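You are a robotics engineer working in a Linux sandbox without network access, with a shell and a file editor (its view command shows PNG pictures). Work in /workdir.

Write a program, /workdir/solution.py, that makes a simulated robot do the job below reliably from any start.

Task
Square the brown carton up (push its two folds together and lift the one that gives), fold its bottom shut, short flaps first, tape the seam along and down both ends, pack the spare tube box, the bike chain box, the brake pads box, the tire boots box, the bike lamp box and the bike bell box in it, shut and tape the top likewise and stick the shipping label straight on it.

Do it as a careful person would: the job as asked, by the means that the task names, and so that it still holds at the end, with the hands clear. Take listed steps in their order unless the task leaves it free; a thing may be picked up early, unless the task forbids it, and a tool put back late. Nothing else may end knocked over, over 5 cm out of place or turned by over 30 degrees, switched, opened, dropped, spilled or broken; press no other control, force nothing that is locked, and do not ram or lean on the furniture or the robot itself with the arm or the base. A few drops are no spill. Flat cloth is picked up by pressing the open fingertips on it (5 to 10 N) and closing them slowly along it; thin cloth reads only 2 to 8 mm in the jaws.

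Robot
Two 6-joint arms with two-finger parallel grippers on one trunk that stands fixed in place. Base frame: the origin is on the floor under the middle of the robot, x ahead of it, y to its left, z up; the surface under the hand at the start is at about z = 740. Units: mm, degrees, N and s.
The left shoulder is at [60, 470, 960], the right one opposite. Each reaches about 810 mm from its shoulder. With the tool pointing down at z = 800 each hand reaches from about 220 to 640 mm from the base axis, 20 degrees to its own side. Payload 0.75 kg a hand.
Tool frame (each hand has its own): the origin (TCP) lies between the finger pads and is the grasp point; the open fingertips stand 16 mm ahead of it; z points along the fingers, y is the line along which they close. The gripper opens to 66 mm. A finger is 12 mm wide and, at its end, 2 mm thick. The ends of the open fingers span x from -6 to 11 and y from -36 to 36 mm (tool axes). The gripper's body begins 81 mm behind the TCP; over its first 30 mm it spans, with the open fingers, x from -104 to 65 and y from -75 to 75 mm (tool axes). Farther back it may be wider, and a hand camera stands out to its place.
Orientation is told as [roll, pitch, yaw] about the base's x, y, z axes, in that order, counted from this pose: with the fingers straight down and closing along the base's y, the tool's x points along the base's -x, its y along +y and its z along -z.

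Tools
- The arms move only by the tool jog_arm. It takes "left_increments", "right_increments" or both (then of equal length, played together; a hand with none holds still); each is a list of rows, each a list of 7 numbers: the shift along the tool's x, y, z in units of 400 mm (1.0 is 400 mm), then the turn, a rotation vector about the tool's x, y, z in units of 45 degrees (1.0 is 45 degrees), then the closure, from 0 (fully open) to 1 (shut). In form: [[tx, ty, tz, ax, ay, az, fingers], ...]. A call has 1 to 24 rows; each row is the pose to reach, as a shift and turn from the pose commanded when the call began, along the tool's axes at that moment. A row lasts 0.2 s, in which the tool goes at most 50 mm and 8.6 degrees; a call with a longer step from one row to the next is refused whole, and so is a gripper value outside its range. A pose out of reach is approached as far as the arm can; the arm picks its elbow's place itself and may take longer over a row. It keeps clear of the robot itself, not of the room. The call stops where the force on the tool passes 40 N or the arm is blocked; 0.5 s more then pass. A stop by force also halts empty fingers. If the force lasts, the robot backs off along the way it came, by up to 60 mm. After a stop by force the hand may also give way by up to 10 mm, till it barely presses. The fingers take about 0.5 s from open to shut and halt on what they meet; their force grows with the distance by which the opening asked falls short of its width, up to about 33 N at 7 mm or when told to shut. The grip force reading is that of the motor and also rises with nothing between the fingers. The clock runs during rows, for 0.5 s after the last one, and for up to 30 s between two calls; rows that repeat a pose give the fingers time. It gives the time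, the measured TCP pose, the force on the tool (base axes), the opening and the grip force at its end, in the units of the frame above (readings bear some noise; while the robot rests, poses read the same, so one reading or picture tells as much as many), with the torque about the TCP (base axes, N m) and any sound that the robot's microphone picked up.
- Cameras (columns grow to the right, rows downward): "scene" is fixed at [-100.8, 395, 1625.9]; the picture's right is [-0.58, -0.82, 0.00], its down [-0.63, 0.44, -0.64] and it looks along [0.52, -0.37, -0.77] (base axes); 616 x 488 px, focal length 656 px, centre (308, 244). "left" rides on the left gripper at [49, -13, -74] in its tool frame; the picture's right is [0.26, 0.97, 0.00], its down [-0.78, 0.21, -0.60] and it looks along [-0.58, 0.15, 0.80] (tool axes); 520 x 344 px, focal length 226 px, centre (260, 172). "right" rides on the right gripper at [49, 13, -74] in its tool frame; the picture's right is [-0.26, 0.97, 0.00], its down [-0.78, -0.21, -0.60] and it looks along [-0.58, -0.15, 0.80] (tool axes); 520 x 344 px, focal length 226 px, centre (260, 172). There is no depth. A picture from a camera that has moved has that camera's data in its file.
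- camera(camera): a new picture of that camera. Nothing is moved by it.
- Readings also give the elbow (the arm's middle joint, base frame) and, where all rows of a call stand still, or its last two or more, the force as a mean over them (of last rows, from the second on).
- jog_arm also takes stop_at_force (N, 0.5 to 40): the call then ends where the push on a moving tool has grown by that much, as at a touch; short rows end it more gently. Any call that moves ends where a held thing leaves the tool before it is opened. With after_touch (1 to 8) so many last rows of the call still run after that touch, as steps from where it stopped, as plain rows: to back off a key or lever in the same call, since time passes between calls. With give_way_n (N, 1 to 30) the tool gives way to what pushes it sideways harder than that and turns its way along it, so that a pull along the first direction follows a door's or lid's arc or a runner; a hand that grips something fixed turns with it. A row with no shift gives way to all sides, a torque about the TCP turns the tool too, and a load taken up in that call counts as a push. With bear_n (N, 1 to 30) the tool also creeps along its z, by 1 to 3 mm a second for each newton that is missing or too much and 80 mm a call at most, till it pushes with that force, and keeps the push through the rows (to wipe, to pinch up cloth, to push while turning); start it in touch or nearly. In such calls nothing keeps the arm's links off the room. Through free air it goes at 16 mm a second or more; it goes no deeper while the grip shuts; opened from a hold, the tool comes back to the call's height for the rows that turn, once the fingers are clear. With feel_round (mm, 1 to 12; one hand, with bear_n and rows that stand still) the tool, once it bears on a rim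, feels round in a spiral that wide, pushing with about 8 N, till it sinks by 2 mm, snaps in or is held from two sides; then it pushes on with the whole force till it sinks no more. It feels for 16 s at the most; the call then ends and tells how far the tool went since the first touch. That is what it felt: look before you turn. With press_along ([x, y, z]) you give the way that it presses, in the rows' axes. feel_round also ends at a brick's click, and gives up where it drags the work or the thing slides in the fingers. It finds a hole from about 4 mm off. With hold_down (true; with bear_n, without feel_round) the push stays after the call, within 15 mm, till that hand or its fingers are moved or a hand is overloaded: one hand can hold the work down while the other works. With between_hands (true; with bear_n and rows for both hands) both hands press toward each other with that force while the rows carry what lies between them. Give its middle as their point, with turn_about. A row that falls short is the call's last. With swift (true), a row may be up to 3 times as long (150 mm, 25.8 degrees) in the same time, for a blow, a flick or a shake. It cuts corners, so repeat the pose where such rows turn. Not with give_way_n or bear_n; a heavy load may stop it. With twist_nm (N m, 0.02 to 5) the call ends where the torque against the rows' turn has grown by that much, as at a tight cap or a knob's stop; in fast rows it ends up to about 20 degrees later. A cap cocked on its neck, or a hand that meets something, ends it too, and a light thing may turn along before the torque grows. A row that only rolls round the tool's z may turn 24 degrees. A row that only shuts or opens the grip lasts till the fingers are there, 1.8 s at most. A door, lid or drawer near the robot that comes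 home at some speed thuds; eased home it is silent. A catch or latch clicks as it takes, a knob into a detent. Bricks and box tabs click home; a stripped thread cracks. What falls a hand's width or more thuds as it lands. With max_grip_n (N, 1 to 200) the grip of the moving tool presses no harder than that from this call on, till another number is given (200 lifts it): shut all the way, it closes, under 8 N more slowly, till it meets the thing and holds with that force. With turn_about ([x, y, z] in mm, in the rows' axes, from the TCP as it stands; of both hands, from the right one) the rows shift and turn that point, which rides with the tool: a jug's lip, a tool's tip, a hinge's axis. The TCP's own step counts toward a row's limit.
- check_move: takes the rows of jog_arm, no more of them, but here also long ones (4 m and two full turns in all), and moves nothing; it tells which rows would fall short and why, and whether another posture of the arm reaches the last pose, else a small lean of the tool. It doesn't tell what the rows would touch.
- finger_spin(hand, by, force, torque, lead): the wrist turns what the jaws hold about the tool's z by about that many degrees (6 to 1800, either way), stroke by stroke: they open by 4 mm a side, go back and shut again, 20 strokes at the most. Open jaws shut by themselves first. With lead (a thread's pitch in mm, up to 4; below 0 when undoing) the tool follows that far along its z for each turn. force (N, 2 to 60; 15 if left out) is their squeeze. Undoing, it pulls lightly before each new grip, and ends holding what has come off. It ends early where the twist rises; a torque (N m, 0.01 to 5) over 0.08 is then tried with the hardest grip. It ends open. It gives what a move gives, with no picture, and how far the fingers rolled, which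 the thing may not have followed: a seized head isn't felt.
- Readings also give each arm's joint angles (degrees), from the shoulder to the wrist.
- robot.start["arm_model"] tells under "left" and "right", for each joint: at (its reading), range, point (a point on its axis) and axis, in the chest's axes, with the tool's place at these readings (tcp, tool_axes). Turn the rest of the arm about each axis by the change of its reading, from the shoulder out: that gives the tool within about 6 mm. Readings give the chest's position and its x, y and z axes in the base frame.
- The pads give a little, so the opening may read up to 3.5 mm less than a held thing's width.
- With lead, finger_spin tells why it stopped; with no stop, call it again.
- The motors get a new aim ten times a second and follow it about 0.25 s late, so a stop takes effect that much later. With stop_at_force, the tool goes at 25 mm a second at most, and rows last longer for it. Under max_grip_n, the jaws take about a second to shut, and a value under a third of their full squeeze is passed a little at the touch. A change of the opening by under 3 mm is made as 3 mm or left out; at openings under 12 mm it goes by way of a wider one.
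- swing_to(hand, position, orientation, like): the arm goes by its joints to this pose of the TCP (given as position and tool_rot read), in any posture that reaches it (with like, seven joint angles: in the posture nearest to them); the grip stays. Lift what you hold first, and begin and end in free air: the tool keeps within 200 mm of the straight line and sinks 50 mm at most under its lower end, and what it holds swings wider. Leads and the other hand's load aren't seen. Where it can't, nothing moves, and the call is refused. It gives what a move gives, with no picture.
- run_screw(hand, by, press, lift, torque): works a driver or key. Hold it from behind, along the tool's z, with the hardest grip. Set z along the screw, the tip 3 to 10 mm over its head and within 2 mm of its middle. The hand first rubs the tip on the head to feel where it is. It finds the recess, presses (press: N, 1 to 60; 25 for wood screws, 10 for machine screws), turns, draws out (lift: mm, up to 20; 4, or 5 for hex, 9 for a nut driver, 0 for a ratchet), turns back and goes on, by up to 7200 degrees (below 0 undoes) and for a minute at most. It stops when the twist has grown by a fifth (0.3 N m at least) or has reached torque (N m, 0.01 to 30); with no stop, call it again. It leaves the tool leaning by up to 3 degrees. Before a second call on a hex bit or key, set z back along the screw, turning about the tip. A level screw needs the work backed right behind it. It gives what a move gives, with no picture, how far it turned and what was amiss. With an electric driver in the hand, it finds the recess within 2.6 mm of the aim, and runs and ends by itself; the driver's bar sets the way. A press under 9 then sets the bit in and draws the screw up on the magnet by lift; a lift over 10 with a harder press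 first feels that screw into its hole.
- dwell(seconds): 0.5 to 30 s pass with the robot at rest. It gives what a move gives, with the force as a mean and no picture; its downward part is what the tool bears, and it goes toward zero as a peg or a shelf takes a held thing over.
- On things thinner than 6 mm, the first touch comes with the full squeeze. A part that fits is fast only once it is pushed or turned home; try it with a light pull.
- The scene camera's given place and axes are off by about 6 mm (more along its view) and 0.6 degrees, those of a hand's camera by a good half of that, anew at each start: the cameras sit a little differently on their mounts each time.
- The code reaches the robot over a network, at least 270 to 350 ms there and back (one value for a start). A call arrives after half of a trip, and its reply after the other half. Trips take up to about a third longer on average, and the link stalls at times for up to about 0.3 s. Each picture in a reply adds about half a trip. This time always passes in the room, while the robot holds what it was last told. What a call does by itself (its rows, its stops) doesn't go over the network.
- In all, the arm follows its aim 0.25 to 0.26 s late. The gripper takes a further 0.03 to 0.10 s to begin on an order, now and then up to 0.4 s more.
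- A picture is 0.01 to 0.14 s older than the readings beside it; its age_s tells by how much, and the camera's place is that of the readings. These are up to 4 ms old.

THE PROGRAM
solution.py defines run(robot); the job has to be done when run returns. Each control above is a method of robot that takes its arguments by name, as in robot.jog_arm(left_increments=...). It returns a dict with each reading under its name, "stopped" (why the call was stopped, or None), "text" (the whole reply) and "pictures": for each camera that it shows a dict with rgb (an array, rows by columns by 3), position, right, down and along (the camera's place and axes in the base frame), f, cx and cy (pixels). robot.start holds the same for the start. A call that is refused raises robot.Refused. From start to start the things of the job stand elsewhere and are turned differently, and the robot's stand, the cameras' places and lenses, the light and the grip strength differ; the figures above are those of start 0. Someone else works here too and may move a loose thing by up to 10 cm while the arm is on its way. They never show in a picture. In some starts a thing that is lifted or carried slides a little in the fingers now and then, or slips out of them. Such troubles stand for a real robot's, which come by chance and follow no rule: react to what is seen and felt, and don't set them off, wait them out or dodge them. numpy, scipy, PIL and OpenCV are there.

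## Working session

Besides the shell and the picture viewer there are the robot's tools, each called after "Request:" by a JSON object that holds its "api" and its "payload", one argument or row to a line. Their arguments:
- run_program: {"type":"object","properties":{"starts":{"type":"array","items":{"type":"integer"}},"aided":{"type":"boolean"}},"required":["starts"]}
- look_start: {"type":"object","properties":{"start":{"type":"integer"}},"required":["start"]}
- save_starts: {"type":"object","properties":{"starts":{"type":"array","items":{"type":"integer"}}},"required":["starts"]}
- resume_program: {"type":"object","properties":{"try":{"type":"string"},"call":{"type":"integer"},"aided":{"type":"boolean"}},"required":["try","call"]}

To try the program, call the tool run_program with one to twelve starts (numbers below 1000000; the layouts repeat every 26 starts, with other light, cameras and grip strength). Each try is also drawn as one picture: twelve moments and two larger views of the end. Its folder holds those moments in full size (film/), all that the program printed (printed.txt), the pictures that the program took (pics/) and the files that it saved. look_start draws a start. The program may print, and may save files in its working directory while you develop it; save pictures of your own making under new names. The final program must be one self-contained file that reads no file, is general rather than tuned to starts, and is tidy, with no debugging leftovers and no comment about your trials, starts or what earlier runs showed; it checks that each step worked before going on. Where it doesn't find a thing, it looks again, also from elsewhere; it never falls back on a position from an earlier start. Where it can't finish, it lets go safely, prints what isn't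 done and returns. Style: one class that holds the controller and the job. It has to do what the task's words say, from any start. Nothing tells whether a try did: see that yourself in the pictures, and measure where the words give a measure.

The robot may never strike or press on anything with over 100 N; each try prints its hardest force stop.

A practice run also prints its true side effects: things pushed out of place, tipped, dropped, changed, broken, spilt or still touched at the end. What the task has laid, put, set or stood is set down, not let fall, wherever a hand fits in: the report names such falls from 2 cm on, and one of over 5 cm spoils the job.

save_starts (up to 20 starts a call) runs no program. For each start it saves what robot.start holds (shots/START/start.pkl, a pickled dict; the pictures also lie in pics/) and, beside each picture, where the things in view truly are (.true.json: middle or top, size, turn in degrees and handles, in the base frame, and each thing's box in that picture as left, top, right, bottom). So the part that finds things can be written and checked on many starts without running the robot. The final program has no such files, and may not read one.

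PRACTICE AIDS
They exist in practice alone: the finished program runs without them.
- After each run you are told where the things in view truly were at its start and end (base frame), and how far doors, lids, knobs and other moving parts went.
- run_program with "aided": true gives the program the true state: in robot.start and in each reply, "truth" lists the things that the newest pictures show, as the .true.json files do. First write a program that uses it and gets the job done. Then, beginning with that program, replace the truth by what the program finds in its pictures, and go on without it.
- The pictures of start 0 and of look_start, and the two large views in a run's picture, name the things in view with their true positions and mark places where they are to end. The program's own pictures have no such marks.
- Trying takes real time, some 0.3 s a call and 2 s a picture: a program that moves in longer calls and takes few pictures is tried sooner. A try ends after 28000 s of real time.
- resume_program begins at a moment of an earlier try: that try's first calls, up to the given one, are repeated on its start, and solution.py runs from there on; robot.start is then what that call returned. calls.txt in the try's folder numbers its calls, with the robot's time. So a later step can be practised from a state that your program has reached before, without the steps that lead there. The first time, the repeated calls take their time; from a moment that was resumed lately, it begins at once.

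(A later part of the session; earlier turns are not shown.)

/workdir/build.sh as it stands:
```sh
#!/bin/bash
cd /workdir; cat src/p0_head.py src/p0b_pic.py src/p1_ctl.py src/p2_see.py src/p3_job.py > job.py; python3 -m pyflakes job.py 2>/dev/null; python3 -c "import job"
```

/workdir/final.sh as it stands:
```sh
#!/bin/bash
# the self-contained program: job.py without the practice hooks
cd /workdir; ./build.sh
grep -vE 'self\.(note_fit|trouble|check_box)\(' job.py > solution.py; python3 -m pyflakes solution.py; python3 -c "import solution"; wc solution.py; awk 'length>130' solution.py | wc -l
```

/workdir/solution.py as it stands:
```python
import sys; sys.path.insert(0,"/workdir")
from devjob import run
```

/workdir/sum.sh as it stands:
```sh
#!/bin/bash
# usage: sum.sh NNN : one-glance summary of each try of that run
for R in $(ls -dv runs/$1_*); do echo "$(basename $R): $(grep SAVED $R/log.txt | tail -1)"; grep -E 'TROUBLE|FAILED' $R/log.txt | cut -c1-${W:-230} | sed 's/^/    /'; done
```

Request:
{"api": "run_program", "payload": {
  "starts": [53,62,85,79,81,82,88,90,95,86,92,98],
  "aided": true
}}

```text
start 53: the program ran to its end; ended at 3773 s after 1376 calls; force stops 0; side effects: none; picture: runs/085_start53/film.png
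truly, at the start (base frame, mm): brown carton middle [387.0, 29.0, 742.0], turned -106.0 degrees; spare tube box middle [579.0, 356.0, 760.0], turned -11.0 degrees; brown carton inside top [344.0, 41.0, 823.0], turned -106.0 degrees; bike chain box middle [540.0, 231.0, 752.0], turned 12.0 degrees; brake pads box middle [439.0, 336.0, 751.0], turned 14.0 degrees; tire boots box middle [422.0, 253.0, 751.0], turned -17.0 degrees; bike lamp box middle [343.0, 391.0, 757.0], turned -71.0 degrees; bike bell box middle [278.0, 233.0, 759.0], turned -109.0 degrees; shipping label middle [459.0, -548.0, 815.0], turned -89.0 degrees; brown carton left bottom flap middle [312.0, 87.0, 748.0], turned to 0.0 degrees (shut 90.0, open 0.0); brown carton left wall middle [396.0, 63.0, 748.0], turned to 2.0 degrees (shut 90.0, open 0.0); brown carton back bottom flap middle [256.0, -100.0, 751.0], turned to 0.0 degrees (shut 90.0, open 0.0); brown carton front bottom flap middle [299.0, 54.0, 742.0], turned to 0.0 degrees (shut 90.0, open 0.0); brown carton back wall middle [344.0, -125.0, 751.0], turned to 178.0 degrees (shut 90.0, open 0.0); brown carton left top flap middle [481.0, 39.0, 748.0], turned to 0.0 degrees (shut 90.0, open 0.0); brown carton back top flap middle [432.0, -149.0, 751.0], turned to 0.0 degrees (shut 90.0, open 0.0)
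truly, at the end (base frame, mm): brown carton middle [336.0, -189.0, 792.0], turned 140.0 degrees; shipping label middle [363.0, -152.0, 845.0], turned 51.0 degrees; brown carton front top flap middle [362.0, -158.0, 843.0], turned to 90.3 degrees (shut 90.0, open 0.0); brown carton left top flap middle [443.0, -174.0, 839.0], turned to 90.0 degrees (shut 90.0, open 0.0); red tape gun middle [419.0, -375.0, 769.0], turned 8.0 degrees; brown carton left wall middle [476.0, -199.0, 792.0], turned to 87.8 degrees (shut 90.0, open 0.0); brown carton right top flap middle [329.0, -74.0, 839.0], turned to 90.3 degrees (shut 90.0, open 0.0); brown carton back top flap middle [410.0, -91.0, 843.0], turned to 90.2 degrees (shut 90.0, open 0.0); label feeder middle [485.0, -548.0, 777.0], turned -89.0 degrees
truly, parts that move: brown carton left bottom flap turns from 90 (shut) to 0 (open) degrees: 0 at the start, 0 to 158.8 on the way, 89.7 at the end; brown carton left wall turns from 90 (shut) to 0 (open) degrees: 2 at the start, 2 to 135 on the way, 87.8 at the end; brown carton back bottom flap turns from 90 (shut) to 0 (open) degrees: 0 at the start, -4.3 to 90.6 on the way, 90.3 at the end; brown carton front bottom flap turns from 90 (shut) to 0 (open) degrees: 0 at the start, 0 to 90.5 on the way, 90.1 at the end; brown carton back wall turns from 90 (shut) to 0 (open) degrees: 178 at the start, 45 to 178 on the way, 92.2 at the end; brown carton left top flap turns from 90 (shut) to 0 (open) degrees: 0 at the start, 0 to 146 on the way, 90 at the end; brown carton back top flap turns from 90 (shut) to 0 (open) degrees: 0 at the start, -78.4 to 90.3 on the way, 90.2 at the end; brown carton front top flap turns from 90 (shut) to 0 (open) degrees: 0 at the start, -77.5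 to 90.3 on the way, 90.3 at the end
Trouble in the step "tape the top": the right arm finds no free way
Trouble in the step "tape the top": the tape gun does not sit well in the fingers
Trouble in the step "tape the top": the tape gun does not sit well in the fingers
Trouble in the step "tape the top": the right arm finds no free way

start 62: the program ran to its end; ended at 2334 s after 854 calls; force stops 0; side effects: none; picture: runs/085_start62/film.png
truly, at the start (base frame, mm): brown carton middle [363.0, 75.0, 742.0], turned -83.0 degrees; spare tube box middle [675.0, 351.0, 760.0], turned 12.0 degrees; brown carton inside top [319.0, 69.0, 823.0], turned -83.0 degrees; bike chain box middle [582.0, 258.0, 752.0], turned -8.0 degrees; brake pads box middle [448.0, 385.0, 751.0], turned 32.0 degrees; tire boots box middle [471.0, 273.0, 751.0], turned -11.0 degrees; bike lamp box middle [348.0, 388.0, 757.0], turned -105.0 degrees; bike bell box middle [363.0, 246.0, 759.0], turned -101.0 degrees; shipping label middle [549.0, -493.0, 815.0], turned -67.0 degrees; brown carton back bottom flap middle [292.0, -95.0, 751.0], turned to 0.0 degrees (shut 90.0, open 0.0); brown carton front bottom flap middle [272.0, 63.0, 742.0], turned to 0.0 degrees (shut 90.0, open 0.0); brown carton left bottom flap middle [272.0, 99.0, 748.0], turned to 0.0 degrees (shut 90.0, open 0.0); brown carton back wall middle [383.0, -84.0, 751.0], turned to 178.0 degrees (shut 90.0, open 0.0); brown carton left wall middle [359.0, 110.0, 748.0], turned to 2.0 degrees (shut 90.0, open 0.0); brown carton left top flap middle [446.0, 120.0, 748.0], turned to 0.0 degrees (shut 90.0, open 0.0); brown carton front top flap middle [454.0, 86.0, 742.0], turned to 0.0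 degrees (shut 90.0, open 0.0)
truly, at the end (base frame, mm): brown carton middle [428.0, -64.0, 792.0], turned -140.0 degrees; bike chain box middle [435.0, 29.0, 759.0], turned -50.0 degrees; brake pads box middle [334.0, -65.0, 758.0], turned 128.0 degrees; tire boots box middle [357.0, 16.0, 830.0], turned -50.0 degrees; bike lamp box middle [358.0, 11.0, 801.0], turned 130.0 degrees; bike bell box middle [401.0, -39.0, 803.0], turned -50.0 degrees; shipping label middle [549.0, -493.0, 815.0], turned -67.0 degrees; brown carton back top flap middle [301.0, 81.0, 871.0], turned to -45.8 degrees (shut 90.0, open 0.0); brown carton front top flap middle [446.0, -86.0, 872.0], turned to -44.9 degrees (shut 90.0, open 0.0); red tape gun middle [514.0, -311.0, 769.0], turned -2.0 degrees; brown carton right top flap middle [314.0, -51.0, 839.0], turned to 90.6 degrees (shut 90.0, open 0.0); brown carton right wall middle [284.0, -78.0, 792.0], turned to 88.1 degrees (shut 90.0, open 0.0); label feeder middle [573.0, -483.0, 777.0], turned -67.0 degrees; brown carton back wall middle [319.0, 58.0, 792.0], turned to 91.9 degrees (shut 90.0, open 0.0); brown carton left top flap middle [433.0, 45.0, 840.0], turned to 88.8 degrees (shut 90.0, open 0.0)
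truly, parts that move: brown carton back bottom flap turns from 90 (shut) to 0 (open) degrees: 0 at the start, -1.5 to 90.6 on the way, 90.3 at the end; brown carton front bottom flap turns from 90 (shut) to 0 (open) degrees: 0 at the start, 0 to 90.5 on the way, 90 at the end; brown carton left bottom flap turns from 90 (shut) to 0 (open) degrees: 0 at the start, 0 to 160.2 on the way, 90 at the end; brown carton back wall turns from 90 (shut) to 0 (open) degrees: 178 at the start, 45 to 178 on the way, 91.9 at the end; brown carton left wall turns from 90 (shut) to 0 (open) degrees: 2 at the start, 2 to 135 on the way, 88.1 at the end; brown carton left top flap turns from 90 (shut) to 0 (open) degrees: 0 at the start, 0 to 146 on the way, 88.8 at the end; brown carton front top flap turns from 90 (shut) to 0 (open) degrees: 0 at the start, -77.1 to 1.8 on the way, -44.9 at the end; brown carton back top flap turns from 90 (shut) to 0 (open) degrees: 0 at the start, -78.6 to 3.4 on the way, -45.8 at the end
Trouble in the step "shut the top": a move was cut short (out of reach)
Trouble in the step "shut the top": a move was cut short (out of reach)
Trouble in the step "shut the top": a move was cut short (out of reach)
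Trouble in the step "shut the top": a move was cut short (out of reach)
Trouble in the step "shut the top": a move was cut short (out of reach)

start 85: the program ran to its end; ended at 3476 s after 1235 calls; force stops 0; side effects: none; picture: runs/085_start85/film.png
truly, at the start (base frame, mm): brown carton middle [476.0, 81.0, 742.0], turned -81.0 degrees; spare tube box middle [702.0, 389.0, 760.0], turned 3.0 degrees; brown carton inside top [432.0, 74.0, 823.0], turned -81.0 degrees; bike chain box middle [704.0, 273.0, 752.0], turned 30.0 degrees; brake pads box middle [566.0, 392.0, 751.0], turned 22.0 degrees; tire boots box middle [584.0, 293.0, 751.0], turned -14.0 degrees; bike lamp box middle [431.0, 423.0, 757.0], turned -66.0 degrees; bike bell box middle [446.0, 257.0, 759.0], turned -80.0 degrees; shipping label middle [732.0, -474.0, 815.0], turned -87.0 degrees; brown carton front bottom flap middle [386.0, 67.0, 742.0], turned to 0.0 degrees (shut 90.0, open 0.0); brown carton left bottom flap middle [384.0, 103.0, 748.0], turned to 0.0 degrees (shut 90.0, open 0.0); brown carton back bottom flap middle [410.0, -91.0, 751.0], turned to 0.0 degrees (shut 90.0, open 0.0); brown carton left wall middle [471.0, 116.0, 748.0], turned to 2.0 degrees (shut 90.0, open 0.0); brown carton back wall middle [500.0, -77.0, 751.0], turned to 178.0 degrees (shut 90.0, open 0.0); brown carton front top flap middle [566.0, 95.0, 742.0], turned to 0.0 degrees (shut 90.0, open 0.0); brown carton left top flap middle [557.0, 129.0, 748.0], turned to 0.0 degrees (shut 90.0, open 0.0)
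truly, at the end (base frame, mm): brown carton middle [381.0, -50.0, 792.0], turned 92.0 degrees; shipping label middle [423.0, -45.0, 845.0], turned 2.0 degrees; brown carton left top flap middle [464.0, -121.0, 839.0], turned to 90.0 degrees (shut 90.0, open 0.0); brown carton left wall middle [467.0, -161.0, 792.0], turned to 87.7 degrees (shut 90.0, open 0.0); brown carton front top flap middle [422.0, -49.0, 843.0], turned to 90.3 degrees (shut 90.0, open 0.0)
truly, parts that move: brown carton front bottom flap turns from 90 (shut) to 0 (open) degrees: 0 at the start, 0 to 90.7 on the way, 90.2 at the end; brown carton left bottom flap turns from 90 (shut) to 0 (open) degrees: 0 at the start, 0 to 164.6 on the way, 89.9 at the end; brown carton back bottom flap turns from 90 (shut) to 0 (open) degrees: 0 at the start, -1.5 to 90.6 on the way, 90.2 at the end; brown carton left wall turns from 90 (shut) to 0 (open) degrees: 2 at the start, 2 to 135 on the way, 87.7 at the end; brown carton back wall turns from 90 (shut) to 0 (open) degrees: 178 at the start, 45 to 178 on the way, 92.3 at the end; brown carton front top flap turns from 90 (shut) to 0 (open) degrees: 0 at the start, -77.4 to 90.3 on the way, 90.3 at the end; brown carton left top flap turns from 90 (shut) to 0 (open) degrees: 0 at the start, 0 to 146.1 on the way, 90 at the end; brown carton right bottom flap turns from 90 (shut) to 0 (open) degrees: -0 at the start, -0 to 160.9 on the way, 89.7 at the end
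Trouble in the step "tape the bottom": the tape gun does not sit well in the fingers
Trouble in the step "tape the bottom": the tape gun does not sit well in the fingers

start 79: the program ran to its end; ended at 2661 s after 975 calls; force stops 0; side effects: none; picture: runs/085_start79/film.png
truly, at the start (base frame, mm): brown carton middle [387.0, 29.0, 742.0], turned -106.0 degrees; spare tube box middle [579.0, 356.0, 760.0], turned -11.0 degrees; brown carton inside top [344.0, 41.0, 823.0], turned -106.0 degrees; bike chain box middle [540.0, 231.0, 752.0], turned 12.0 degrees; brake pads box middle [439.0, 336.0, 751.0], turned 14.0 degrees; tire boots box middle [422.0, 253.0, 751.0], turned -18.0 degrees; bike lamp box middle [343.0, 391.0, 757.0], turned -71.0 degrees; bike bell box middle [278.0, 233.0, 759.0], turned -109.0 degrees; shipping label middle [459.0, -549.0, 815.0], turned -89.0 degrees; brown carton back bottom flap middle [256.0, -100.0, 751.0], turned to 0.0 degrees (shut 90.0, open 0.0); brown carton front bottom flap middle [299.0, 54.0, 742.0], turned to 0.0 degrees (shut 90.0, open 0.0); brown carton left bottom flap middle [312.0, 87.0, 748.0], turned to 0.0 degrees (shut 90.0, open 0.0); brown carton back wall middle [344.0, -125.0, 751.0], turned to 178.0 degrees (shut 90.0, open 0.0); brown carton left wall middle [396.0, 63.0, 748.0], turned to 2.0 degrees (shut 90.0, open 0.0); brown carton back top flap middle [432.0, -149.0, 751.0], turned to 0.0 degrees (shut 90.0, open 0.0); brown carton front top flap middle [475.0, 4.0, 742.0], turned to 0.0 degrees (shut 90.0, open 0.0)
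truly, at the end (base frame, mm): brown carton middle [336.0, -188.0, 792.0], turned 141.0 degrees; shipping label middle [363.0, -154.0, 845.0], turned 52.0 degrees; brown carton front top flap middle [361.0, -156.0, 843.0], turned to 90.3 degrees (shut 90.0, open 0.0); brown carton left top flap middle [444.0, -171.0, 839.0], turned to 90.0 degrees (shut 90.0, open 0.0); red tape gun middle [422.0, -369.0, 769.0], turned 8.0 degrees; brown carton right top flap middle [326.0, -74.0, 839.0], turned to 90.0 degrees (shut 90.0, open 0.0); brown carton left wall middle [476.0, -196.0, 792.0], turned to 88.3 degrees (shut 90.0, open 0.0); brown carton back top flap middle [409.0, -89.0, 843.0], turned to 90.1 degrees (shut 90.0, open 0.0); label feeder middle [485.0, -548.0, 777.0], turned -89.0 degrees
truly, parts that move: brown carton back bottom flap turns from 90 (shut) to 0 (open) degrees: 0 at the start, -2.9 to 90.6 on the way, 90 at the end; brown carton front bottom flap turns from 90 (shut) to 0 (open) degrees: 0 at the start, -0.7 to 90.5 on the way, 90 at the end; brown carton left bottom flap turns from 90 (shut) to 0 (open) degrees: 0 at the start, 0 to 159.8 on the way, 89.7 at the end; brown carton back wall turns from 90 (shut) to 0 (open) degrees: 178 at the start, 45 to 178 on the way, 91.7 at the end; brown carton left wall turns from 90 (shut) to 0 (open) degrees: 2 at the start, 2 to 135 on the way, 88.3 at the end; brown carton back top flap turns from 90 (shut) to 0 (open) degrees: 0 at the start, -78.9 to 90.3 on the way, 90.1 at the end; brown carton front top flap turns from 90 (shut) to 0 (open) degrees: 0 at the start, -76.9 to 90.3 on the way, 90.3 at the end; brown carton right wall turns from 90 (shut) to 0 (open) degrees: 2 at the start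, 2 to 135 on the way, 88.3 at the end

start 81: the program ran to its end; ended at 2717 s after 997 calls; force stops 0; side effects: none; picture: runs/085_start81/film.png
truly, at the start (base frame, mm): brown carton middle [452.0, 58.0, 742.0], turned -75.0 degrees; spare tube box middle [645.0, 327.0, 760.0], turned -7.0 degrees; brown carton inside top [409.0, 47.0, 823.0], turned -75.0 degrees; bike chain box middle [656.0, 207.0, 752.0], turned 18.0 degrees; brake pads box middle [525.0, 395.0, 751.0], turned -23.0 degrees; tire boots box middle [481.0, 231.0, 751.0], turned 8.0 degrees; bike lamp box middle [384.0, 389.0, 757.0], turned -96.0 degrees; bike bell box middle [376.0, 255.0, 759.0], turned -101.0 degrees; shipping label middle [599.0, -524.0, 815.0], turned -119.0 degrees; brown carton front bottom flap middle [364.0, 35.0, 742.0], turned to 0.0 degrees (shut 90.0, open 0.0); brown carton back bottom flap middle [405.0, -120.0, 751.0], turned to 0.0 degrees (shut 90.0, open 0.0); brown carton left bottom flap middle [358.0, 70.0, 748.0], turned to 0.0 degrees (shut 90.0, open 0.0); brown carton back wall middle [493.0, -96.0, 751.0], turned to 178.0 degrees (shut 90.0, open 0.0); brown carton left wall middle [443.0, 92.0, 748.0], turned to 2.0 degrees (shut 90.0, open 0.0); brown carton front top flap middle [540.0, 82.0, 742.0], turned to 0.0 degrees (shut 90.0, open 0.0); brown carton left top flap middle [527.0, 115.0, 748.0], turned to 0.0 degrees (shut 90.0, open 0.0)
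truly, at the end (base frame, mm): brown carton middle [329.0, -46.0, 792.0], turned 93.0 degrees; shipping label middle [371.0, -47.0, 845.0], turned 3.0 degrees; brown carton left top flap middle [415.0, -118.0, 839.0], turned to 90.0 degrees (shut 90.0, open 0.0); brown carton left wall middle [417.0, -159.0, 792.0], turned to 91.0 degrees (shut 90.0, open 0.0); red tape gun middle [535.0, -352.0, 769.0], turned 6.0 degrees; brown carton front top flap middle [369.0, -43.0, 843.0], turned to 90.3 degrees (shut 90.0, open 0.0); brown carton right top flap middle [405.0, 34.0, 839.0], turned to 90.2 degrees (shut 90.0, open 0.0); brown carton right wall middle [404.0, 74.0, 792.0], turned to 91.0 degrees (shut 90.0, open 0.0)
truly, parts that move: brown carton front bottom flap turns from 90 (shut) to 0 (open) degrees: 0 at the start, 0 to 90.6 on the way, 90 at the end; brown carton back bottom flap turns from 90 (shut) to 0 (open) degrees: 0 at the start, -5.7 to 90.6 on the way, 90.3 at the end; brown carton left bottom flap turns from 90 (shut) to 0 (open) degrees: 0 at the start, 0 to 159.4 on the way, 89.8 at the end; brown carton back wall turns from 90 (shut) to 0 (open) degrees: 178 at the start, 45 to 178 on the way, 89 at the end; brown carton left wall turns from 90 (shut) to 0 (open) degrees: 2 at the start, 2 to 135 on the way, 91 at the end; brown carton front top flap turns from 90 (shut) to 0 (open) degrees: 0 at the start, -76.6 to 90.3 on the way, 90.3 at the end; brown carton left top flap turns from 90 (shut) to 0 (open) degrees: 0 at the start, 0 to 146 on the way, 90 at the end; brown carton right bottom flap turns from 90 (shut) to 0 (open) degrees: -0 at the start, -0 to 160.4 on the way, 89.8 at the end

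start 82: the program ran to its end; ended at 2537 s after 942 calls; force stops 0; side effects: none; picture: runs/085_start82/film.png
truly, at the start (base frame, mm): brown carton middle [486.0, 43.0, 742.0], turned -85.0 degrees; spare tube box middle [721.0, 307.0, 760.0], turned -12.0 degrees; brown carton inside top [442.0, 39.0, 823.0], turned -85.0 degrees; bike chain box middle [664.0, 187.0, 752.0], turned -4.0 degrees; brake pads box middle [533.0, 357.0, 751.0], turned -25.0 degrees; tire boots box middle [552.0, 239.0, 751.0], turned -11.0 degrees; bike lamp box middle [391.0, 391.0, 757.0], turned -92.0 degrees; bike bell box middle [413.0, 225.0, 759.0], turned -100.0 degrees; shipping label middle [520.0, -547.0, 815.0], turned -79.0 degrees; brown carton back bottom flap middle [411.0, -125.0, 751.0], turned to 0.0 degrees (shut 90.0, open 0.0); brown carton front bottom flap middle [396.0, 34.0, 742.0], turned to 0.0 degrees (shut 90.0, open 0.0); brown carton left bottom flap middle [396.0, 70.0, 748.0], turned to 0.0 degrees (shut 90.0, open 0.0); brown carton left wall middle [483.0, 78.0, 748.0], turned to 2.0 degrees (shut 90.0, open 0.0); brown carton back wall middle [502.0, -116.0, 751.0], turned to 178.0 degrees (shut 90.0, open 0.0); brown carton left top flap middle [570.0, 86.0, 748.0], turned to 0.0 degrees (shut 90.0, open 0.0); brown carton front top flap middle [577.0, 52.0, 742.0], turned to 0.0 degrees (shut 90.0, open 0.0)
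truly, at the end (base frame, mm): brown carton middle [349.0, -195.0, 792.0], turned 138.0 degrees; shipping label middle [381.0, -165.0, 845.0], turned 47.0 degrees; brown carton front top flap middle [376.0, -165.0, 843.0], turned to 90.3 degrees (shut 90.0, open 0.0); brown carton left top flap middle [460.0, -186.0, 839.0], turned to 90.0 degrees (shut 90.0, open 0.0); brown carton right top flap middle [348.0, -84.0, 839.0], turned to 90.2 degrees (shut 90.0, open 0.0); brown carton left wall middle [491.0, -213.0, 792.0], turned to 90.0 degrees (shut 90.0, open 0.0); brown carton back top flap middle [432.0, -105.0, 843.0], turned to 90.2 degrees (shut 90.0, open 0.0); red tape gun middle [542.0, -341.0, 769.0], turned 6.0 degrees; label feeder middle [545.0, -542.0, 777.0], turned -79.0 degrees
truly, parts that move: brown carton back bottom flap turns from 90 (shut) to 0 (open) degrees: 0 at the start, -2.9 to 90.9 on the way, 90.5 at the end; brown carton front bottom flap turns from 90 (shut) to 0 (open) degrees: 0 at the start, -0.1 to 90.9 on the way, 90.1 at the end; brown carton left bottom flap turns from 90 (shut) to 0 (open) degrees: 0 at the start, 0 to 164.9 on the way, 92.2 at the end; brown carton left wall turns from 90 (shut) to 0 (open) degrees: 2 at the start, 2 to 135 on the way, 90 at the end; brown carton back wall turns from 90 (shut) to 0 (open) degrees: 178 at the start, 45 to 178 on the way, 90 at the end; brown carton left top flap turns from 90 (shut) to 0 (open) degrees: 0 at the start, 0 to 145.9 on the way, 90 at the end; brown carton front top flap turns from 90 (shut) to 0 (open) degrees: 0 at the start, -77.8 to 90.3 on the way, 90.3 at the end; brown carton back top flap turns from 90 (shut) to 0 (open) degrees: 0 at the start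, -78.6 to 90.3 on the way, 90.2 at the end

start 88: the program ran to its end; ended at 2427 s after 902 calls; force stops 0; side effects: none; picture: runs/085_start88/film.png
truly, at the start (base frame, mm): brown carton middle [363.0, 75.0, 742.0], turned -83.0 degrees; spare tube box middle [675.0, 351.0, 760.0], turned 12.0 degrees; brown carton inside top [319.0, 69.0, 823.0], turned -83.0 degrees; bike chain box middle [582.0, 258.0, 752.0], turned -8.0 degrees; brake pads box middle [448.0, 385.0, 751.0], turned 32.0 degrees; tire boots box middle [471.0, 273.0, 751.0], turned -11.0 degrees; bike lamp box middle [348.0, 388.0, 757.0], turned -105.0 degrees; bike bell box middle [363.0, 246.0, 759.0], turned -101.0 degrees; shipping label middle [549.0, -493.0, 815.0], turned -67.0 degrees; brown carton back wall middle [383.0, -84.0, 751.0], turned to 178.0 degrees (shut 90.0, open 0.0); brown carton back bottom flap middle [292.0, -95.0, 751.0], turned to 0.0 degrees (shut 90.0, open 0.0); brown carton left wall middle [359.0, 109.0, 748.0], turned to 2.0 degrees (shut 90.0, open 0.0); brown carton front bottom flap middle [272.0, 63.0, 742.0], turned to 0.0 degrees (shut 90.0, open 0.0); brown carton left bottom flap middle [272.0, 99.0, 748.0], turned to 0.0 degrees (shut 90.0, open 0.0); brown carton back top flap middle [473.0, -73.0, 751.0], turned to 0.0 degrees (shut 90.0, open 0.0); brown carton front top flap middle [454.0, 86.0, 742.0], turned to 0.0 degrees (shut 90.0, open 0.0)
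truly, at the end (base frame, mm): brown carton middle [427.0, -64.0, 792.0], turned -140.0 degrees; bike chain box middle [437.0, 30.0, 759.0], turned -49.0 degrees; brake pads box middle [332.0, -62.0, 758.0], turned 128.0 degrees; tire boots box middle [356.0, 16.0, 830.0], turned -50.0 degrees; bike lamp box middle [357.0, 13.0, 801.0], turned 131.0 degrees; bike bell box middle [402.0, -38.0, 803.0], turned -49.0 degrees; shipping label middle [549.0, -493.0, 815.0], turned -67.0 degrees; brown carton back top flap middle [300.0, 82.0, 871.0], turned to -45.9 degrees (shut 90.0, open 0.0); brown carton front top flap middle [445.0, -86.0, 872.0], turned to -45.2 degrees (shut 90.0, open 0.0); red tape gun middle [515.0, -314.0, 769.0], turned -3.0 degrees; brown carton right top flap middle [314.0, -50.0, 839.0], turned to 90.6 degrees (shut 90.0, open 0.0); brown carton right wall middle [283.0, -77.0, 792.0], turned to 88.6 degrees (shut 90.0, open 0.0); label feeder middle [572.0, -483.0, 777.0], turned -67.0 degrees; brown carton back wall middle [319.0, 59.0, 792.0], turned to 91.4 degrees (shut 90.0, open 0.0); brown carton left top flap middle [432.0, 46.0, 840.0], turned to 88.8 degrees (shut 90.0, open 0.0)
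truly, parts that move: brown carton back wall turns from 90 (shut) to 0 (open) degrees: 178 at the start, 45 to 178 on the way, 91.4 at the end; brown carton back bottom flap turns from 90 (shut) to 0 (open) degrees: 0 at the start, -1.5 to 90.7 on the way, 90.3 at the end; brown carton left wall turns from 90 (shut) to 0 (open) degrees: 2 at the start, 2 to 135 on the way, 88.6 at the end; brown carton front bottom flap turns from 90 (shut) to 0 (open) degrees: 0 at the start, 0 to 90.6 on the way, 90.1 at the end; brown carton left bottom flap turns from 90 (shut) to 0 (open) degrees: 0 at the start, 0 to 160.6 on the way, 90 at the end; brown carton back top flap turns from 90 (shut) to 0 (open) degrees: 0 at the start, -78.6 to 4.6 on the way, -45.9 at the end; brown carton front top flap turns from 90 (shut) to 0 (open) degrees: 0 at the start, -77.5 to 2.2 on the way, -45.2 at the end; brown carton right bottom flap turns from 90 (shut) to 0 (open) degrees: -0 at the start, -0 to 161.4 on the way, 89.8 at the end
Trouble in the step "pack the spare tube box": the spare tube box does not stay in its place
Trouble in the step "shut the top": a move was cut short (out of reach)
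Trouble in the step "shut the top": a move was cut short (out of reach)
Trouble in the step "shut the top": a move was cut short (out of reach)
Trouble in the step "shut the top": a move was cut short (out of reach)
Trouble in the step "shut the top": a move was cut short (out of reach)

start 90: the program ran to its end; ended at 3004 s after 1083 calls; force stops 0; side effects: none; picture: runs/085_start90/film.png
truly, at the start (base frame, mm): brown carton middle [502.0, 56.0, 742.0], turned -95.0 degrees; spare tube box middle [708.0, 326.0, 760.0], turned 4.0 degrees; brown carton inside top [457.0, 60.0, 823.0], turned -95.0 degrees; bike chain box middle [640.0, 209.0, 752.0], turned -29.0 degrees; brake pads box middle [541.0, 352.0, 751.0], turned -1.0 degrees; tire boots box middle [488.0, 274.0, 751.0], turned -6.0 degrees; bike lamp box middle [426.0, 358.0, 757.0], turned -82.0 degrees; bike bell box middle [397.0, 231.0, 759.0], turned -109.0 degrees; shipping label middle [519.0, -506.0, 815.0], turned -93.0 degrees; brown carton left bottom flap middle [418.0, 99.0, 748.0], turned to 0.0 degrees (shut 90.0, open 0.0); brown carton back bottom flap middle [397.0, -95.0, 751.0], turned to 0.0 degrees (shut 90.0, open 0.0); brown carton left wall middle [505.0, 91.0, 748.0], turned to 2.0 degrees (shut 90.0, open 0.0); brown carton front bottom flap middle [411.0, 64.0, 742.0], turned to 0.0 degrees (shut 90.0, open 0.0); brown carton back wall middle [488.0, -103.0, 751.0], turned to 178.0 degrees (shut 90.0, open 0.0); brown carton left top flap middle [592.0, 84.0, 748.0], turned to 0.0 degrees (shut 90.0, open 0.0); brown carton front top flap middle [593.0, 48.0, 742.0], turned to 0.0 degrees (shut 90.0, open 0.0)
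truly, at the end (base frame, mm): brown carton middle [334.0, -48.0, 792.0], turned 91.0 degrees; shipping label middle [374.0, -45.0, 845.0], turned 2.0 degrees; brown carton left top flap middle [416.0, -120.0, 839.0], turned to 90.0 degrees (shut 90.0, open 0.0); brown carton left wall middle [418.0, -161.0, 792.0], turned to 87.8 degrees (shut 90.0, open 0.0); brown carton front top flap middle [374.0, -48.0, 843.0], turned to 90.3 degrees (shut 90.0, open 0.0); label feeder middle [545.0, -507.0, 777.0], turned -93.0 degrees
truly, parts that move: brown carton left bottom flap turns from 90 (shut) to 0 (open) degrees: 0 at the start, 0 to 156 on the way, 89.7 at the end; brown carton back bottom flap turns from 90 (shut) to 0 (open) degrees: 0 at the start, -5.3 to 90.6 on the way, 90 at the end; brown carton left wall turns from 90 (shut) to 0 (open) degrees: 2 at the start, 2 to 135 on the way, 87.8 at the end; brown carton front bottom flap turns from 90 (shut) to 0 (open) degrees: 0 at the start, 0 to 90.5 on the way, 90 at the end; brown carton back wall turns from 90 (shut) to 0 (open) degrees: 178 at the start, 45 to 178 on the way, 92.2 at the end; brown carton left top flap turns from 90 (shut) to 0 (open) degrees: 0 at the start, 0 to 146.1 on the way, 90 at the end; brown carton front top flap turns from 90 (shut) to 0 (open) degrees: 0 at the start, -76.6 to 90.3 on the way, 90.3 at the end; brown carton back top flap turns from 90 (shut) to 0 (open) degrees: 0 at the start, -78.8 to 90.3 on the way, 90.1 at the end
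Trouble in the step "pack the bike bell box": the bike bell box does not stay in its place
Trouble in the step "pack the bike bell box": the bike bell box does not stay in its place

start 95: the program ran to its end; ended at 2927 s after 1102 calls; force stops 0; side effects: none; picture: runs/085_start95/film.png
truly, at the start (base frame, mm): brown carton middle [485.0, 27.0, 742.0], turned -87.0 degrees; spare tube box middle [695.0, 350.0, 760.0], turned -32.0 degrees; brown carton inside top [440.0, 24.0, 823.0], turned -87.0 degrees; bike chain box middle [614.0, 211.0, 752.0], turned -20.0 degrees; brake pads box middle [510.0, 363.0, 751.0], turned -2.0 degrees; tire boots box middle [505.0, 245.0, 751.0], turned -6.0 degrees; bike lamp box middle [417.0, 353.0, 757.0], turned -118.0 degrees; bike bell box middle [417.0, 229.0, 759.0], turned -98.0 degrees; shipping label middle [653.0, -534.0, 815.0], turned -81.0 degrees; brown carton back bottom flap middle [403.0, -139.0, 751.0], turned to 0.0 degrees (shut 90.0, open 0.0); brown carton front bottom flap middle [394.0, 21.0, 742.0], turned to 0.0 degrees (shut 90.0, open 0.0); brown carton back wall middle [494.0, -133.0, 751.0], turned to 178.0 degrees (shut 90.0, open 0.0); brown carton left bottom flap middle [395.0, 56.0, 748.0], turned to 0.0 degrees (shut 90.0, open 0.0); brown carton left wall middle [483.0, 62.0, 748.0], turned to 2.0 degrees (shut 90.0, open 0.0); brown carton back top flap middle [586.0, -128.0, 751.0], turned to 0.0 degrees (shut 90.0, open 0.0); brown carton front top flap middle [576.0, 32.0, 742.0], turned to 0.0 degrees (shut 90.0, open 0.0)
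truly, at the end (base frame, mm): brown carton middle [338.0, -56.0, 792.0], turned 92.0 degrees; shipping label middle [380.0, -52.0, 845.0], turned 2.0 degrees; brown carton left top flap middle [421.0, -126.0, 839.0], turned to 90.0 degrees (shut 90.0, open 0.0); brown carton left wall middle [424.0, -166.0, 792.0], turned to 87.6 degrees (shut 90.0, open 0.0); brown carton front top flap middle [378.0, -54.0, 843.0], turned to 90.3 degrees (shut 90.0, open 0.0); red tape gun middle [538.0, -349.0, 769.0], turned 5.0 degrees
truly, parts that move: brown carton back bottom flap turns from 90 (shut) to 0 (open) degrees: 0 at the start, -2.4 to 90.6 on the way, 90 at the end; brown carton front bottom flap turns from 90 (shut) to 0 (open) degrees: 0 at the start, 0 to 90.6 on the way, 90 at the end; brown carton back wall turns from 90 (shut) to 0 (open) degrees: 178 at the start, 45 to 178 on the way, 92.4 at the end; brown carton left bottom flap turns from 90 (shut) to 0 (open) degrees: 0 at the start, 0 to 159.8 on the way, 89.7 at the end; brown carton left wall turns from 90 (shut) to 0 (open) degrees: 2 at the start, 2 to 135 on the way, 87.6 at the end; brown carton back top flap turns from 90 (shut) to 0 (open) degrees: 0 at the start, -78.5 to 90.3 on the way, 90.1 at the end; brown carton front top flap turns from 90 (shut) to 0 (open) degrees: 0 at the start, -77.8 to 90.3 on the way, 90.3 at the end; brown carton right bottom flap turns from 90 (shut) to 0 (open) degrees: -0 at the start, -0 to 161.7 on the way, 89.7 at the end
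Trouble in the step "pack the bike lamp box": a move was cut short (stopped in row 6 (left hand): the held thing left the tool; the commanded pose is now the measured one)

start 86: the program ran to its end; ended at 2753 s after 993 calls; force stops 0; side effects: none; picture: runs/085_start86/film.png
truly, at the start (base frame, mm): brown carton middle [392.0, 97.0, 742.0], turned -65.0 degrees; spare tube box middle [538.0, 418.0, 760.0], turned 4.0 degrees; brown carton inside top [352.0, 78.0, 823.0], turned -65.0 degrees; bike chain box middle [565.0, 259.0, 752.0], turned 13.0 degrees; brake pads box middle [389.0, 413.0, 751.0], turned 4.0 degrees; tire boots box middle [453.0, 308.0, 751.0], turned -2.0 degrees; bike lamp box middle [294.0, 437.0, 757.0], turned -124.0 degrees; bike bell box middle [319.0, 303.0, 759.0], turned -91.0 degrees; brown carton front bottom flap middle [309.0, 58.0, 742.0], turned to 0.0 degrees (shut 90.0, open 0.0); brown carton left bottom flap middle [298.0, 92.0, 748.0], turned to 0.0 degrees (shut 90.0, open 0.0); brown carton back bottom flap middle [377.0, -87.0, 751.0], turned to 0.0 degrees (shut 90.0, open 0.0); brown carton left wall middle [377.0, 129.0, 748.0], turned to 2.0 degrees (shut 90.0, open 0.0); brown carton back wall middle [460.0, -48.0, 751.0], turned to 178.0 degrees (shut 90.0, open 0.0); brown carton left top flap middle [457.0, 166.0, 748.0], turned to 0.0 degrees (shut 90.0, open 0.0); brown carton front top flap middle [475.0, 136.0, 742.0], turned to 0.0 degrees (shut 90.0, open 0.0); brown carton back top flap middle [543.0, -9.0, 751.0], turned to 0.0 degrees (shut 90.0, open 0.0)
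truly, at the end (base frame, mm): brown carton middle [329.0, -176.0, 792.0], turned 142.0 degrees; shipping label middle [355.0, -142.0, 845.0], turned 52.0 degrees; label feeder middle [403.0, -472.0, 777.0], turned -85.0 degrees; brown carton front top flap middle [354.0, -144.0, 843.0], turned to 90.3 degrees (shut 90.0, open 0.0); brown carton left top flap middle [437.0, -158.0, 839.0], turned to 90.0 degrees (shut 90.0, open 0.0); red tape gun middle [486.0, -322.0, 769.0], turned -5.0 degrees; brown carton left wall middle [470.0, -182.0, 792.0], turned to 88.4 degrees (shut 90.0, open 0.0); brown carton right top flap middle [318.0, -63.0, 839.0], turned to 90.3 degrees (shut 90.0, open 0.0); brown carton back top flap middle [401.0, -77.0, 843.0], turned to 90.2 degrees (shut 90.0, open 0.0)
truly, parts that move: brown carton front bottom flap turns from 90 (shut) to 0 (open) degrees: 0 at the start, 0 to 90.6 on the way, 90.2 at the end; brown carton left bottom flap turns from 90 (shut) to 0 (open) degrees: 0 at the start, 0 to 158.2 on the way, 89.7 at the end; brown carton back bottom flap turns from 90 (shut) to 0 (open) degrees: 0 at the start, -4.3 to 90.7 on the way, 90.3 at the end; brown carton left wall turns from 90 (shut) to 0 (open) degrees: 2 at the start, 2 to 135 on the way, 88.4 at the end; brown carton back wall turns from 90 (shut) to 0 (open) degrees: 178 at the start, 45 to 178 on the way, 91.6 at the end; brown carton left top flap turns from 90 (shut) to 0 (open) degrees: 0 at the start, 0 to 146 on the way, 90 at the end; brown carton front top flap turns from 90 (shut) to 0 (open) degrees: 0 at the start, -77.8 to 90.3 on the way, 90.3 at the end; brown carton back top flap turns from 90 (shut) to 0 (open) degrees: 0 at the start,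 -78.7 to 90.3 on the way, 90.2 at the end

start 92: the program ran to its end; ended at 2839 s after 1045 calls; force stops 1, the hardest at 40 N; side effects: none; picture: runs/085_start92/film.png
truly, at the start (base frame, mm): brown carton middle [412.0, 41.0, 742.0], turned -68.0 degrees; spare tube box middle [554.0, 367.0, 760.0], turned -8.0 degrees; brown carton inside top [370.0, 24.0, 823.0], turned -68.0 degrees; bike chain box middle [561.0, 244.0, 752.0], turned -22.0 degrees; brake pads box middle [409.0, 353.0, 751.0], turned 21.0 degrees; tire boots box middle [446.0, 264.0, 751.0], turned 17.0 degrees; bike lamp box middle [287.0, 373.0, 757.0], turned -82.0 degrees; bike bell box middle [282.0, 246.0, 759.0], turned -84.0 degrees; shipping label middle [430.0, -526.0, 815.0], turned -104.0 degrees; brown carton left bottom flap middle [317.0, 40.0, 748.0], turned to 0.0 degrees (shut 90.0, open 0.0); brown carton front bottom flap middle [327.0, 6.0, 742.0], turned to 0.0 degrees (shut 90.0, open 0.0); brown carton left wall middle [398.0, 73.0, 748.0], turned to 2.0 degrees (shut 90.0, open 0.0); brown carton back bottom flap middle [388.0, -142.0, 751.0], turned to 0.0 degrees (shut 90.0, open 0.0); brown carton back wall middle [472.0, -107.0, 751.0], turned to 178.0 degrees (shut 90.0, open 0.0); brown carton left top flap middle [479.0, 107.0, 748.0], turned to 0.0 degrees (shut 90.0, open 0.0); brown carton front top flap middle [496.0, 76.0, 742.0], turned to 0.0 degrees (shut 90.0, open 0.0)
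truly, at the end (base frame, mm): brown carton middle [337.0, -190.0, 792.0], turned 141.0 degrees; shipping label middle [363.0, -156.0, 845.0], turned 51.0 degrees; brown carton front top flap middle [363.0, -159.0, 843.0], turned to 90.3 degrees (shut 90.0, open 0.0); brown carton left top flap middle [446.0, -174.0, 839.0], turned to 90.0 degrees (shut 90.0, open 0.0); red tape gun middle [443.0, -330.0, 769.0], turned 7.0 degrees; label feeder middle [455.0, -532.0, 777.0], turned -104.0 degrees; brown carton left wall middle [478.0, -199.0, 792.0], turned to 88.5 degrees (shut 90.0, open 0.0); brown carton right top flap middle [329.0, -77.0, 839.0], turned to 90.0 degrees (shut 90.0, open 0.0); brown carton back top flap middle [412.0, -92.0, 843.0], turned to 90.1 degrees (shut 90.0, open 0.0)
truly, parts that move: brown carton left bottom flap turns from 90 (shut) to 0 (open) degrees: 0 at the start, 0 to 158.6 on the way, 89.8 at the end; brown carton front bottom flap turns from 90 (shut) to 0 (open) degrees: 0 at the start, 0 to 90.6 on the way, 90 at the end; brown carton left wall turns from 90 (shut) to 0 (open) degrees: 2 at the start, 2 to 135 on the way, 88.5 at the end; brown carton back bottom flap turns from 90 (shut) to 0 (open) degrees: 0 at the start, -2.4 to 90.7 on the way, 90.3 at the end; brown carton back wall turns from 90 (shut) to 0 (open) degrees: 178 at the start, 45 to 178 on the way, 91.5 at the end; brown carton left top flap turns from 90 (shut) to 0 (open) degrees: 0 at the start, 0 to 146 on the way, 90 at the end; brown carton front top flap turns from 90 (shut) to 0 (open) degrees: 0 at the start, -76.8 to 90.3 on the way, 90.3 at the end; brown carton right bottom flap turns from 90 (shut) to 0 (open) degrees: -0 at the start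, -0 to 163 on the way, 89.7 at the end
Trouble in the step "press the label down": a move was cut short (stopped in row 4 (left hand): the force on the tool passed its limit at 40 N (the readings are from after the stop); the commanded pose is now the measured one)

start 98: the program ran to its end; ended at 2939 s after 1061 calls; force stops 0; side effects: none; picture: runs/085_start98/film.png
truly, at the start (base frame, mm): spare tube box middle [554.0, 352.0, 760.0], turned 15.0 degrees; brown carton inside top [329.0, 30.0, 823.0], turned -57.0 degrees; bike chain box middle [570.0, 258.0, 752.0], turned -13.0 degrees; brake pads box middle [433.0, 344.0, 751.0], turned -22.0 degrees; tire boots box middle [436.0, 269.0, 751.0], turned 3.0 degrees; bike lamp box middle [328.0, 332.0, 757.0], turned -96.0 degrees; shipping label middle [474.0, -511.0, 815.0], turned -90.0 degrees; brown carton back bottom flap middle [377.0, -129.0, 751.0], turned to 0.0 degrees (shut 90.0, open 0.0); brown carton back wall middle [454.0, -79.0, 751.0], turned to 178.0 degrees (shut 90.0, open 0.0); brown carton front bottom flap middle [290.0, 5.0, 742.0], turned to 0.0 degrees (shut 90.0, open 0.0); brown carton left bottom flap middle [274.0, 36.0, 748.0], turned to 0.0 degrees (shut 90.0, open 0.0); brown carton left wall middle [347.0, 84.0, 748.0], turned to 2.0 degrees (shut 90.0, open 0.0); brown carton back top flap middle [530.0, -29.0, 751.0], turned to 0.0 degrees (shut 90.0, open 0.0); brown carton front top flap middle [443.0, 105.0, 742.0], turned to 0.0 degrees (shut 90.0, open 0.0); brown carton left top flap middle [421.0, 132.0, 748.0], turned to 0.0 degrees (shut 90.0, open 0.0); red tape gun middle [498.0, -358.0, 769.0], turned 3.0 degrees
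truly, at the end (base frame, mm): brown carton middle [346.0, -196.0, 792.0], turned 139.0 degrees; shipping label middle [474.0, -511.0, 815.0], turned -90.0 degrees; brown carton front top flap middle [372.0, -165.0, 843.0], turned to 90.3 degrees (shut 90.0, open 0.0); brown carton left top flap middle [454.0, -183.0, 839.0], turned to 90.0 degrees (shut 90.0, open 0.0); brown carton right top flap middle [341.0, -82.0, 839.0], turned to 90.2 degrees (shut 90.0, open 0.0); brown carton back top flap middle [423.0, -100.0, 843.0], turned to 90.3 degrees (shut 90.0, open 0.0); brown carton left wall middle [486.0, -209.0, 792.0], turned to 88.3 degrees (shut 90.0, open 0.0); red tape gun middle [498.0, -358.0, 769.0], turned 4.0 degrees; label feeder middle [500.0, -511.0, 777.0], turned -90.0 degrees; brown carton right wall middle [309.0, -56.0, 792.0], turned to 88.3 degrees (shut 90.0, open 0.0)
truly, parts that move: brown carton back bottom flap turns from 90 (shut) to 0 (open) degrees: 0 at the start, -2.4 to 90.6 on the way, 90.2 at the end; brown carton back wall turns from 90 (shut) to 0 (open) degrees: 178 at the start, 45 to 178 on the way, 91.7 at the end; brown carton front bottom flap turns from 90 (shut) to 0 (open) degrees: 0 at the start, -1.2 to 90.5 on the way, 90 at the end; brown carton left bottom flap turns from 90 (shut) to 0 (open) degrees: 0 at the start, 0 to 159.2 on the way, 89.7 at the end; brown carton left wall turns from 90 (shut) to 0 (open) degrees: 2 at the start, 2 to 135 on the way, 88.3 at the end; brown carton back top flap turns from 90 (shut) to 0 (open) degrees: 0 at the start, -78.5 to 90.3 on the way, 90.3 at the end; brown carton front top flap turns from 90 (shut) to 0 (open) degrees: 0 at the start, -76.6 to 90.3 on the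 way, 90.3 at the end; brown carton left top flap turns from 90 (shut) to 0 (open) degrees: 0 at the start, 0 to 146 on the way, 90 at the end
Trouble in the step "tape the top": the tape does not run along the seam
Trouble in the step "tape the top": the tape does not run along the seam
Trouble in the step "tape the top": the tape does not run along the seam
Trouble in the step "tape the top": the tape does not run along the seam
Trouble in the step "tape the top": the tape does not run along the seam
```

```bash
cd /workdir && ./final.sh 2>/dev/null | head -1; W=170 ./sum.sh 085 | grep -v "^085.*label\|check" | uniq | head -40; awk '/== shut2/{f=1} f' runs/085_start62/log.txt | grep -v " fit " | grep -B9 -m1 TROUBLE | cut -c1-170
```

```text
  2126  13702 108038 solution.py
    TROUBLE 1094 the right arm finds no free way ['seal', 'tape', 'plan_tape', 'plan']
    TROUBLE 1184 the right arm finds no free way ['seal', 'tape', 'plan_tape', 'plan']
085_start62: SAVED boots call 677 t 1834 real 1650
    TROUBLE 723 a move was cut short (out of reach) ['shut', 'fold', 'slide_for', 'carry']
    TROUBLE 752 a move was cut short (out of reach) ['shut', 'fold', 'slide_for', 'carry']
    TROUBLE 781 a move was cut short (out of reach) ['shut', 'fold', 'slide_for', 'carry']
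    TROUBLE 810 a move was cut short (out of reach) ['shut', 'fold', 'slide_for', 'carry']
    TROUBLE 839 a move was cut short (out of reach) ['shut', 'fold', 'slide_for', 'carry']
    FAILED 840 shut2
085_start88: SAVED boots call 725 t 1928 real 1751
    TROUBLE 636 the spare tube box does not stay in its place ['stow', 'move_box', 'hover']
    TROUBLE 771 a move was cut short (out of reach) ['shut', 'fold', 'slide_for', 'carry']
    TROUBLE 800 a move was cut short (out of reach) ['shut', 'fold', 'slide_for', 'carry']
    TROUBLE 829 a move was cut short (out of reach) ['shut', 'fold', 'slide_for', 'carry']
    TROUBLE 858 a move was cut short (out of reach) ['shut', 'fold', 'slide_for', 'carry']
    TROUBLE 887 a move was cut short (out of reach) ['shut', 'fold', 'slide_for', 'carry']
    FAILED 888 shut2
    TROUBLE 689 the bike bell box does not stay in its place ['stow', 'move_box', 'hover']
    TROUBLE 711 the bike bell box does not stay in its place ['stow', 'move_box', 'hover']
    TROUBLE 968 a move was cut short (stopped in row 4 (left hand): the force on the tool passed its limit at 40 N (the readings are from after the stop); the command ['press
    TROUBLE 650 a move was cut short (stopped in row 6 (left hand): the held thing left the tool; the commanded pose is now the measured one) ['stow', 'move_box', 'go', 'foll
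085_start98: SAVED shut2 call 727 t 2015 real 1876
    TROUBLE 794 the tape does not run along the seam ['seal', 'tape']
    TROUBLE 850 the tape does not run along the seam ['seal', 'tape']
    TROUBLE 919 the tape does not run along the seam ['seal', 'tape']
    TROUBLE 975 the tape does not run along the seam ['seal', 'tape']
    TROUBLE 1042 the tape does not run along the seam ['seal', 'tape']
    FAILED 1043 tape2
#712 set_grip r[302 -375 1091]e[-2 0 2]F[1 0 0]
  carton [379.   -2.9 844. ] from expected [1.8 1.3] 0.2
  true ktf=-45 kw=91 fbf=90 ftf=-44 ltf=88 lw=88 rbf=89 rtf=90 rw=88 off [-0.9  1.7 -0.  -1.3] 0.9 | seen skew -0.0 [100.  100.  -43.4 -47.9]
#716 set_grip l[304 377 1092]e[0 1 2]F[4 1 4] r[301 -375 1091]e[-2 0 1]F[4 1 3]
#717 bend l[467 180 965]e[2 1 0]F[-9 2 0]
#718 bend l[493 94 805]e[0 0 1]F[-8 4 4]
#719 bend r[475 -343 1061]e[1 0 -3]F[-1 0 3]
#722 bend r[307 -65 1017]e[1 0 -1]F[0 1 4]
#723 bend r[278 -87 851]e[0 0 0]F[1 1 3]
TROUBLE 723 a move was cut short (out of reach) ['shut', 'fold', 'slide_for', 'carry']
```

```bash
cd /workdir && awk '/== tape2/{f=1} f' runs/085_start98/log.txt | grep -v " fit \(loc\|match\)" | grep -v " bend " | grep -B20 -A1 -m1 TROUBLE | cut -c1-150; echo; awk '/== tape2/{f=1} f' runs/085_start98/log.txt | grep " roll " | sed -n '10,19p' | cut -c1-100
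```

```text
  true red tape gun off [0.1 0.4] -0.0 z 769.0 tilt 0
#765 set_grip r[472 -380 925]e[-2 1 -5]F[0 1 2]g55.6
   fit share_of<take_gun shows 0.92 [9518]
#769 take_gun r[479 -382 754]e[-1 0 -2]F[-7 -1 5]g21.8
   fit look_at_gun<check_gun held 0.62 [-1.3 -0.5  1.2  0.6  0.2]
   fit carton_stays<confirm_carton stays 0.73 [ -0.1  -0.3 101. ]
#781 press_top l[334 -79 860]e[2 -3 11]F[0 0 9]
#782 press_top l[334 -77 847]e[2 -1 -2]F[2 -3 17]
#783 roll roller[-1 -150 -31]g21.8 T0.31
   fit look_at_gun<check_gun held 0.48 [-2.2 -0.4  0.5  0.2  0.2]
#785 roll roller[-1 -131 -37]g21.8 T0.23
#786 roll roller[6 -115 -36]g23.7 T1.09 rip, snap, rip
#787 roll roller[5 -114 -1]g23.5 T0.78 snap, rip, rip
#788 roll roller[7 -114 16]g22.7 T0.21
#789 roll roller[0 -104 16]g21.8 T0.23
   fit look_at_gun<tape held 0.52 [ 0.3 -0.4  2.3  1.   0.9]
#791 roll roller[1 -103 15]g21.8 T0.16
#792 roll roller[1 -93 10]g21.8 T0.62 rip
#793 roll roller[1 -26 11]g21.8 T0.21 rip, rip, rip
#794 roll roller[1 -23 11]g21.8 T0.32 rip
TROUBLE 794 the tape does not run along the seam ['seal', 'tape']
  see 795 trouble ktf=90 ftf=90 off [ 1.3 -0.2  1.4 -1.4] 0.9 gun [0.8 0.8 0.8] 0.1

#794 roll roller[1 -23 11]g21.8 T0.32 rip
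#839 roll roller[-2 -150 -32]g21.8 T0.33
#841 roll roller[0 -130 -36]g21.8 T0.24
#842 roll roller[4 -114 -36]g23.5 T1.01 rip, snap, rip
#843 roll roller[6 -113 0]g23.3 T0.74 snap, rip, rip
#844 roll roller[6 -113 15]g22.7 T0.09
#845 roll roller[0 -104 15]g21.8 T0.25
#847 roll roller[0 -102 14]g21.8 T0.27
#848 roll roller[0 -93 10]g21.8 T0.63 rip
#849 roll roller[1 -26 11]g21.8 T0.18 rip, rip, rip
```

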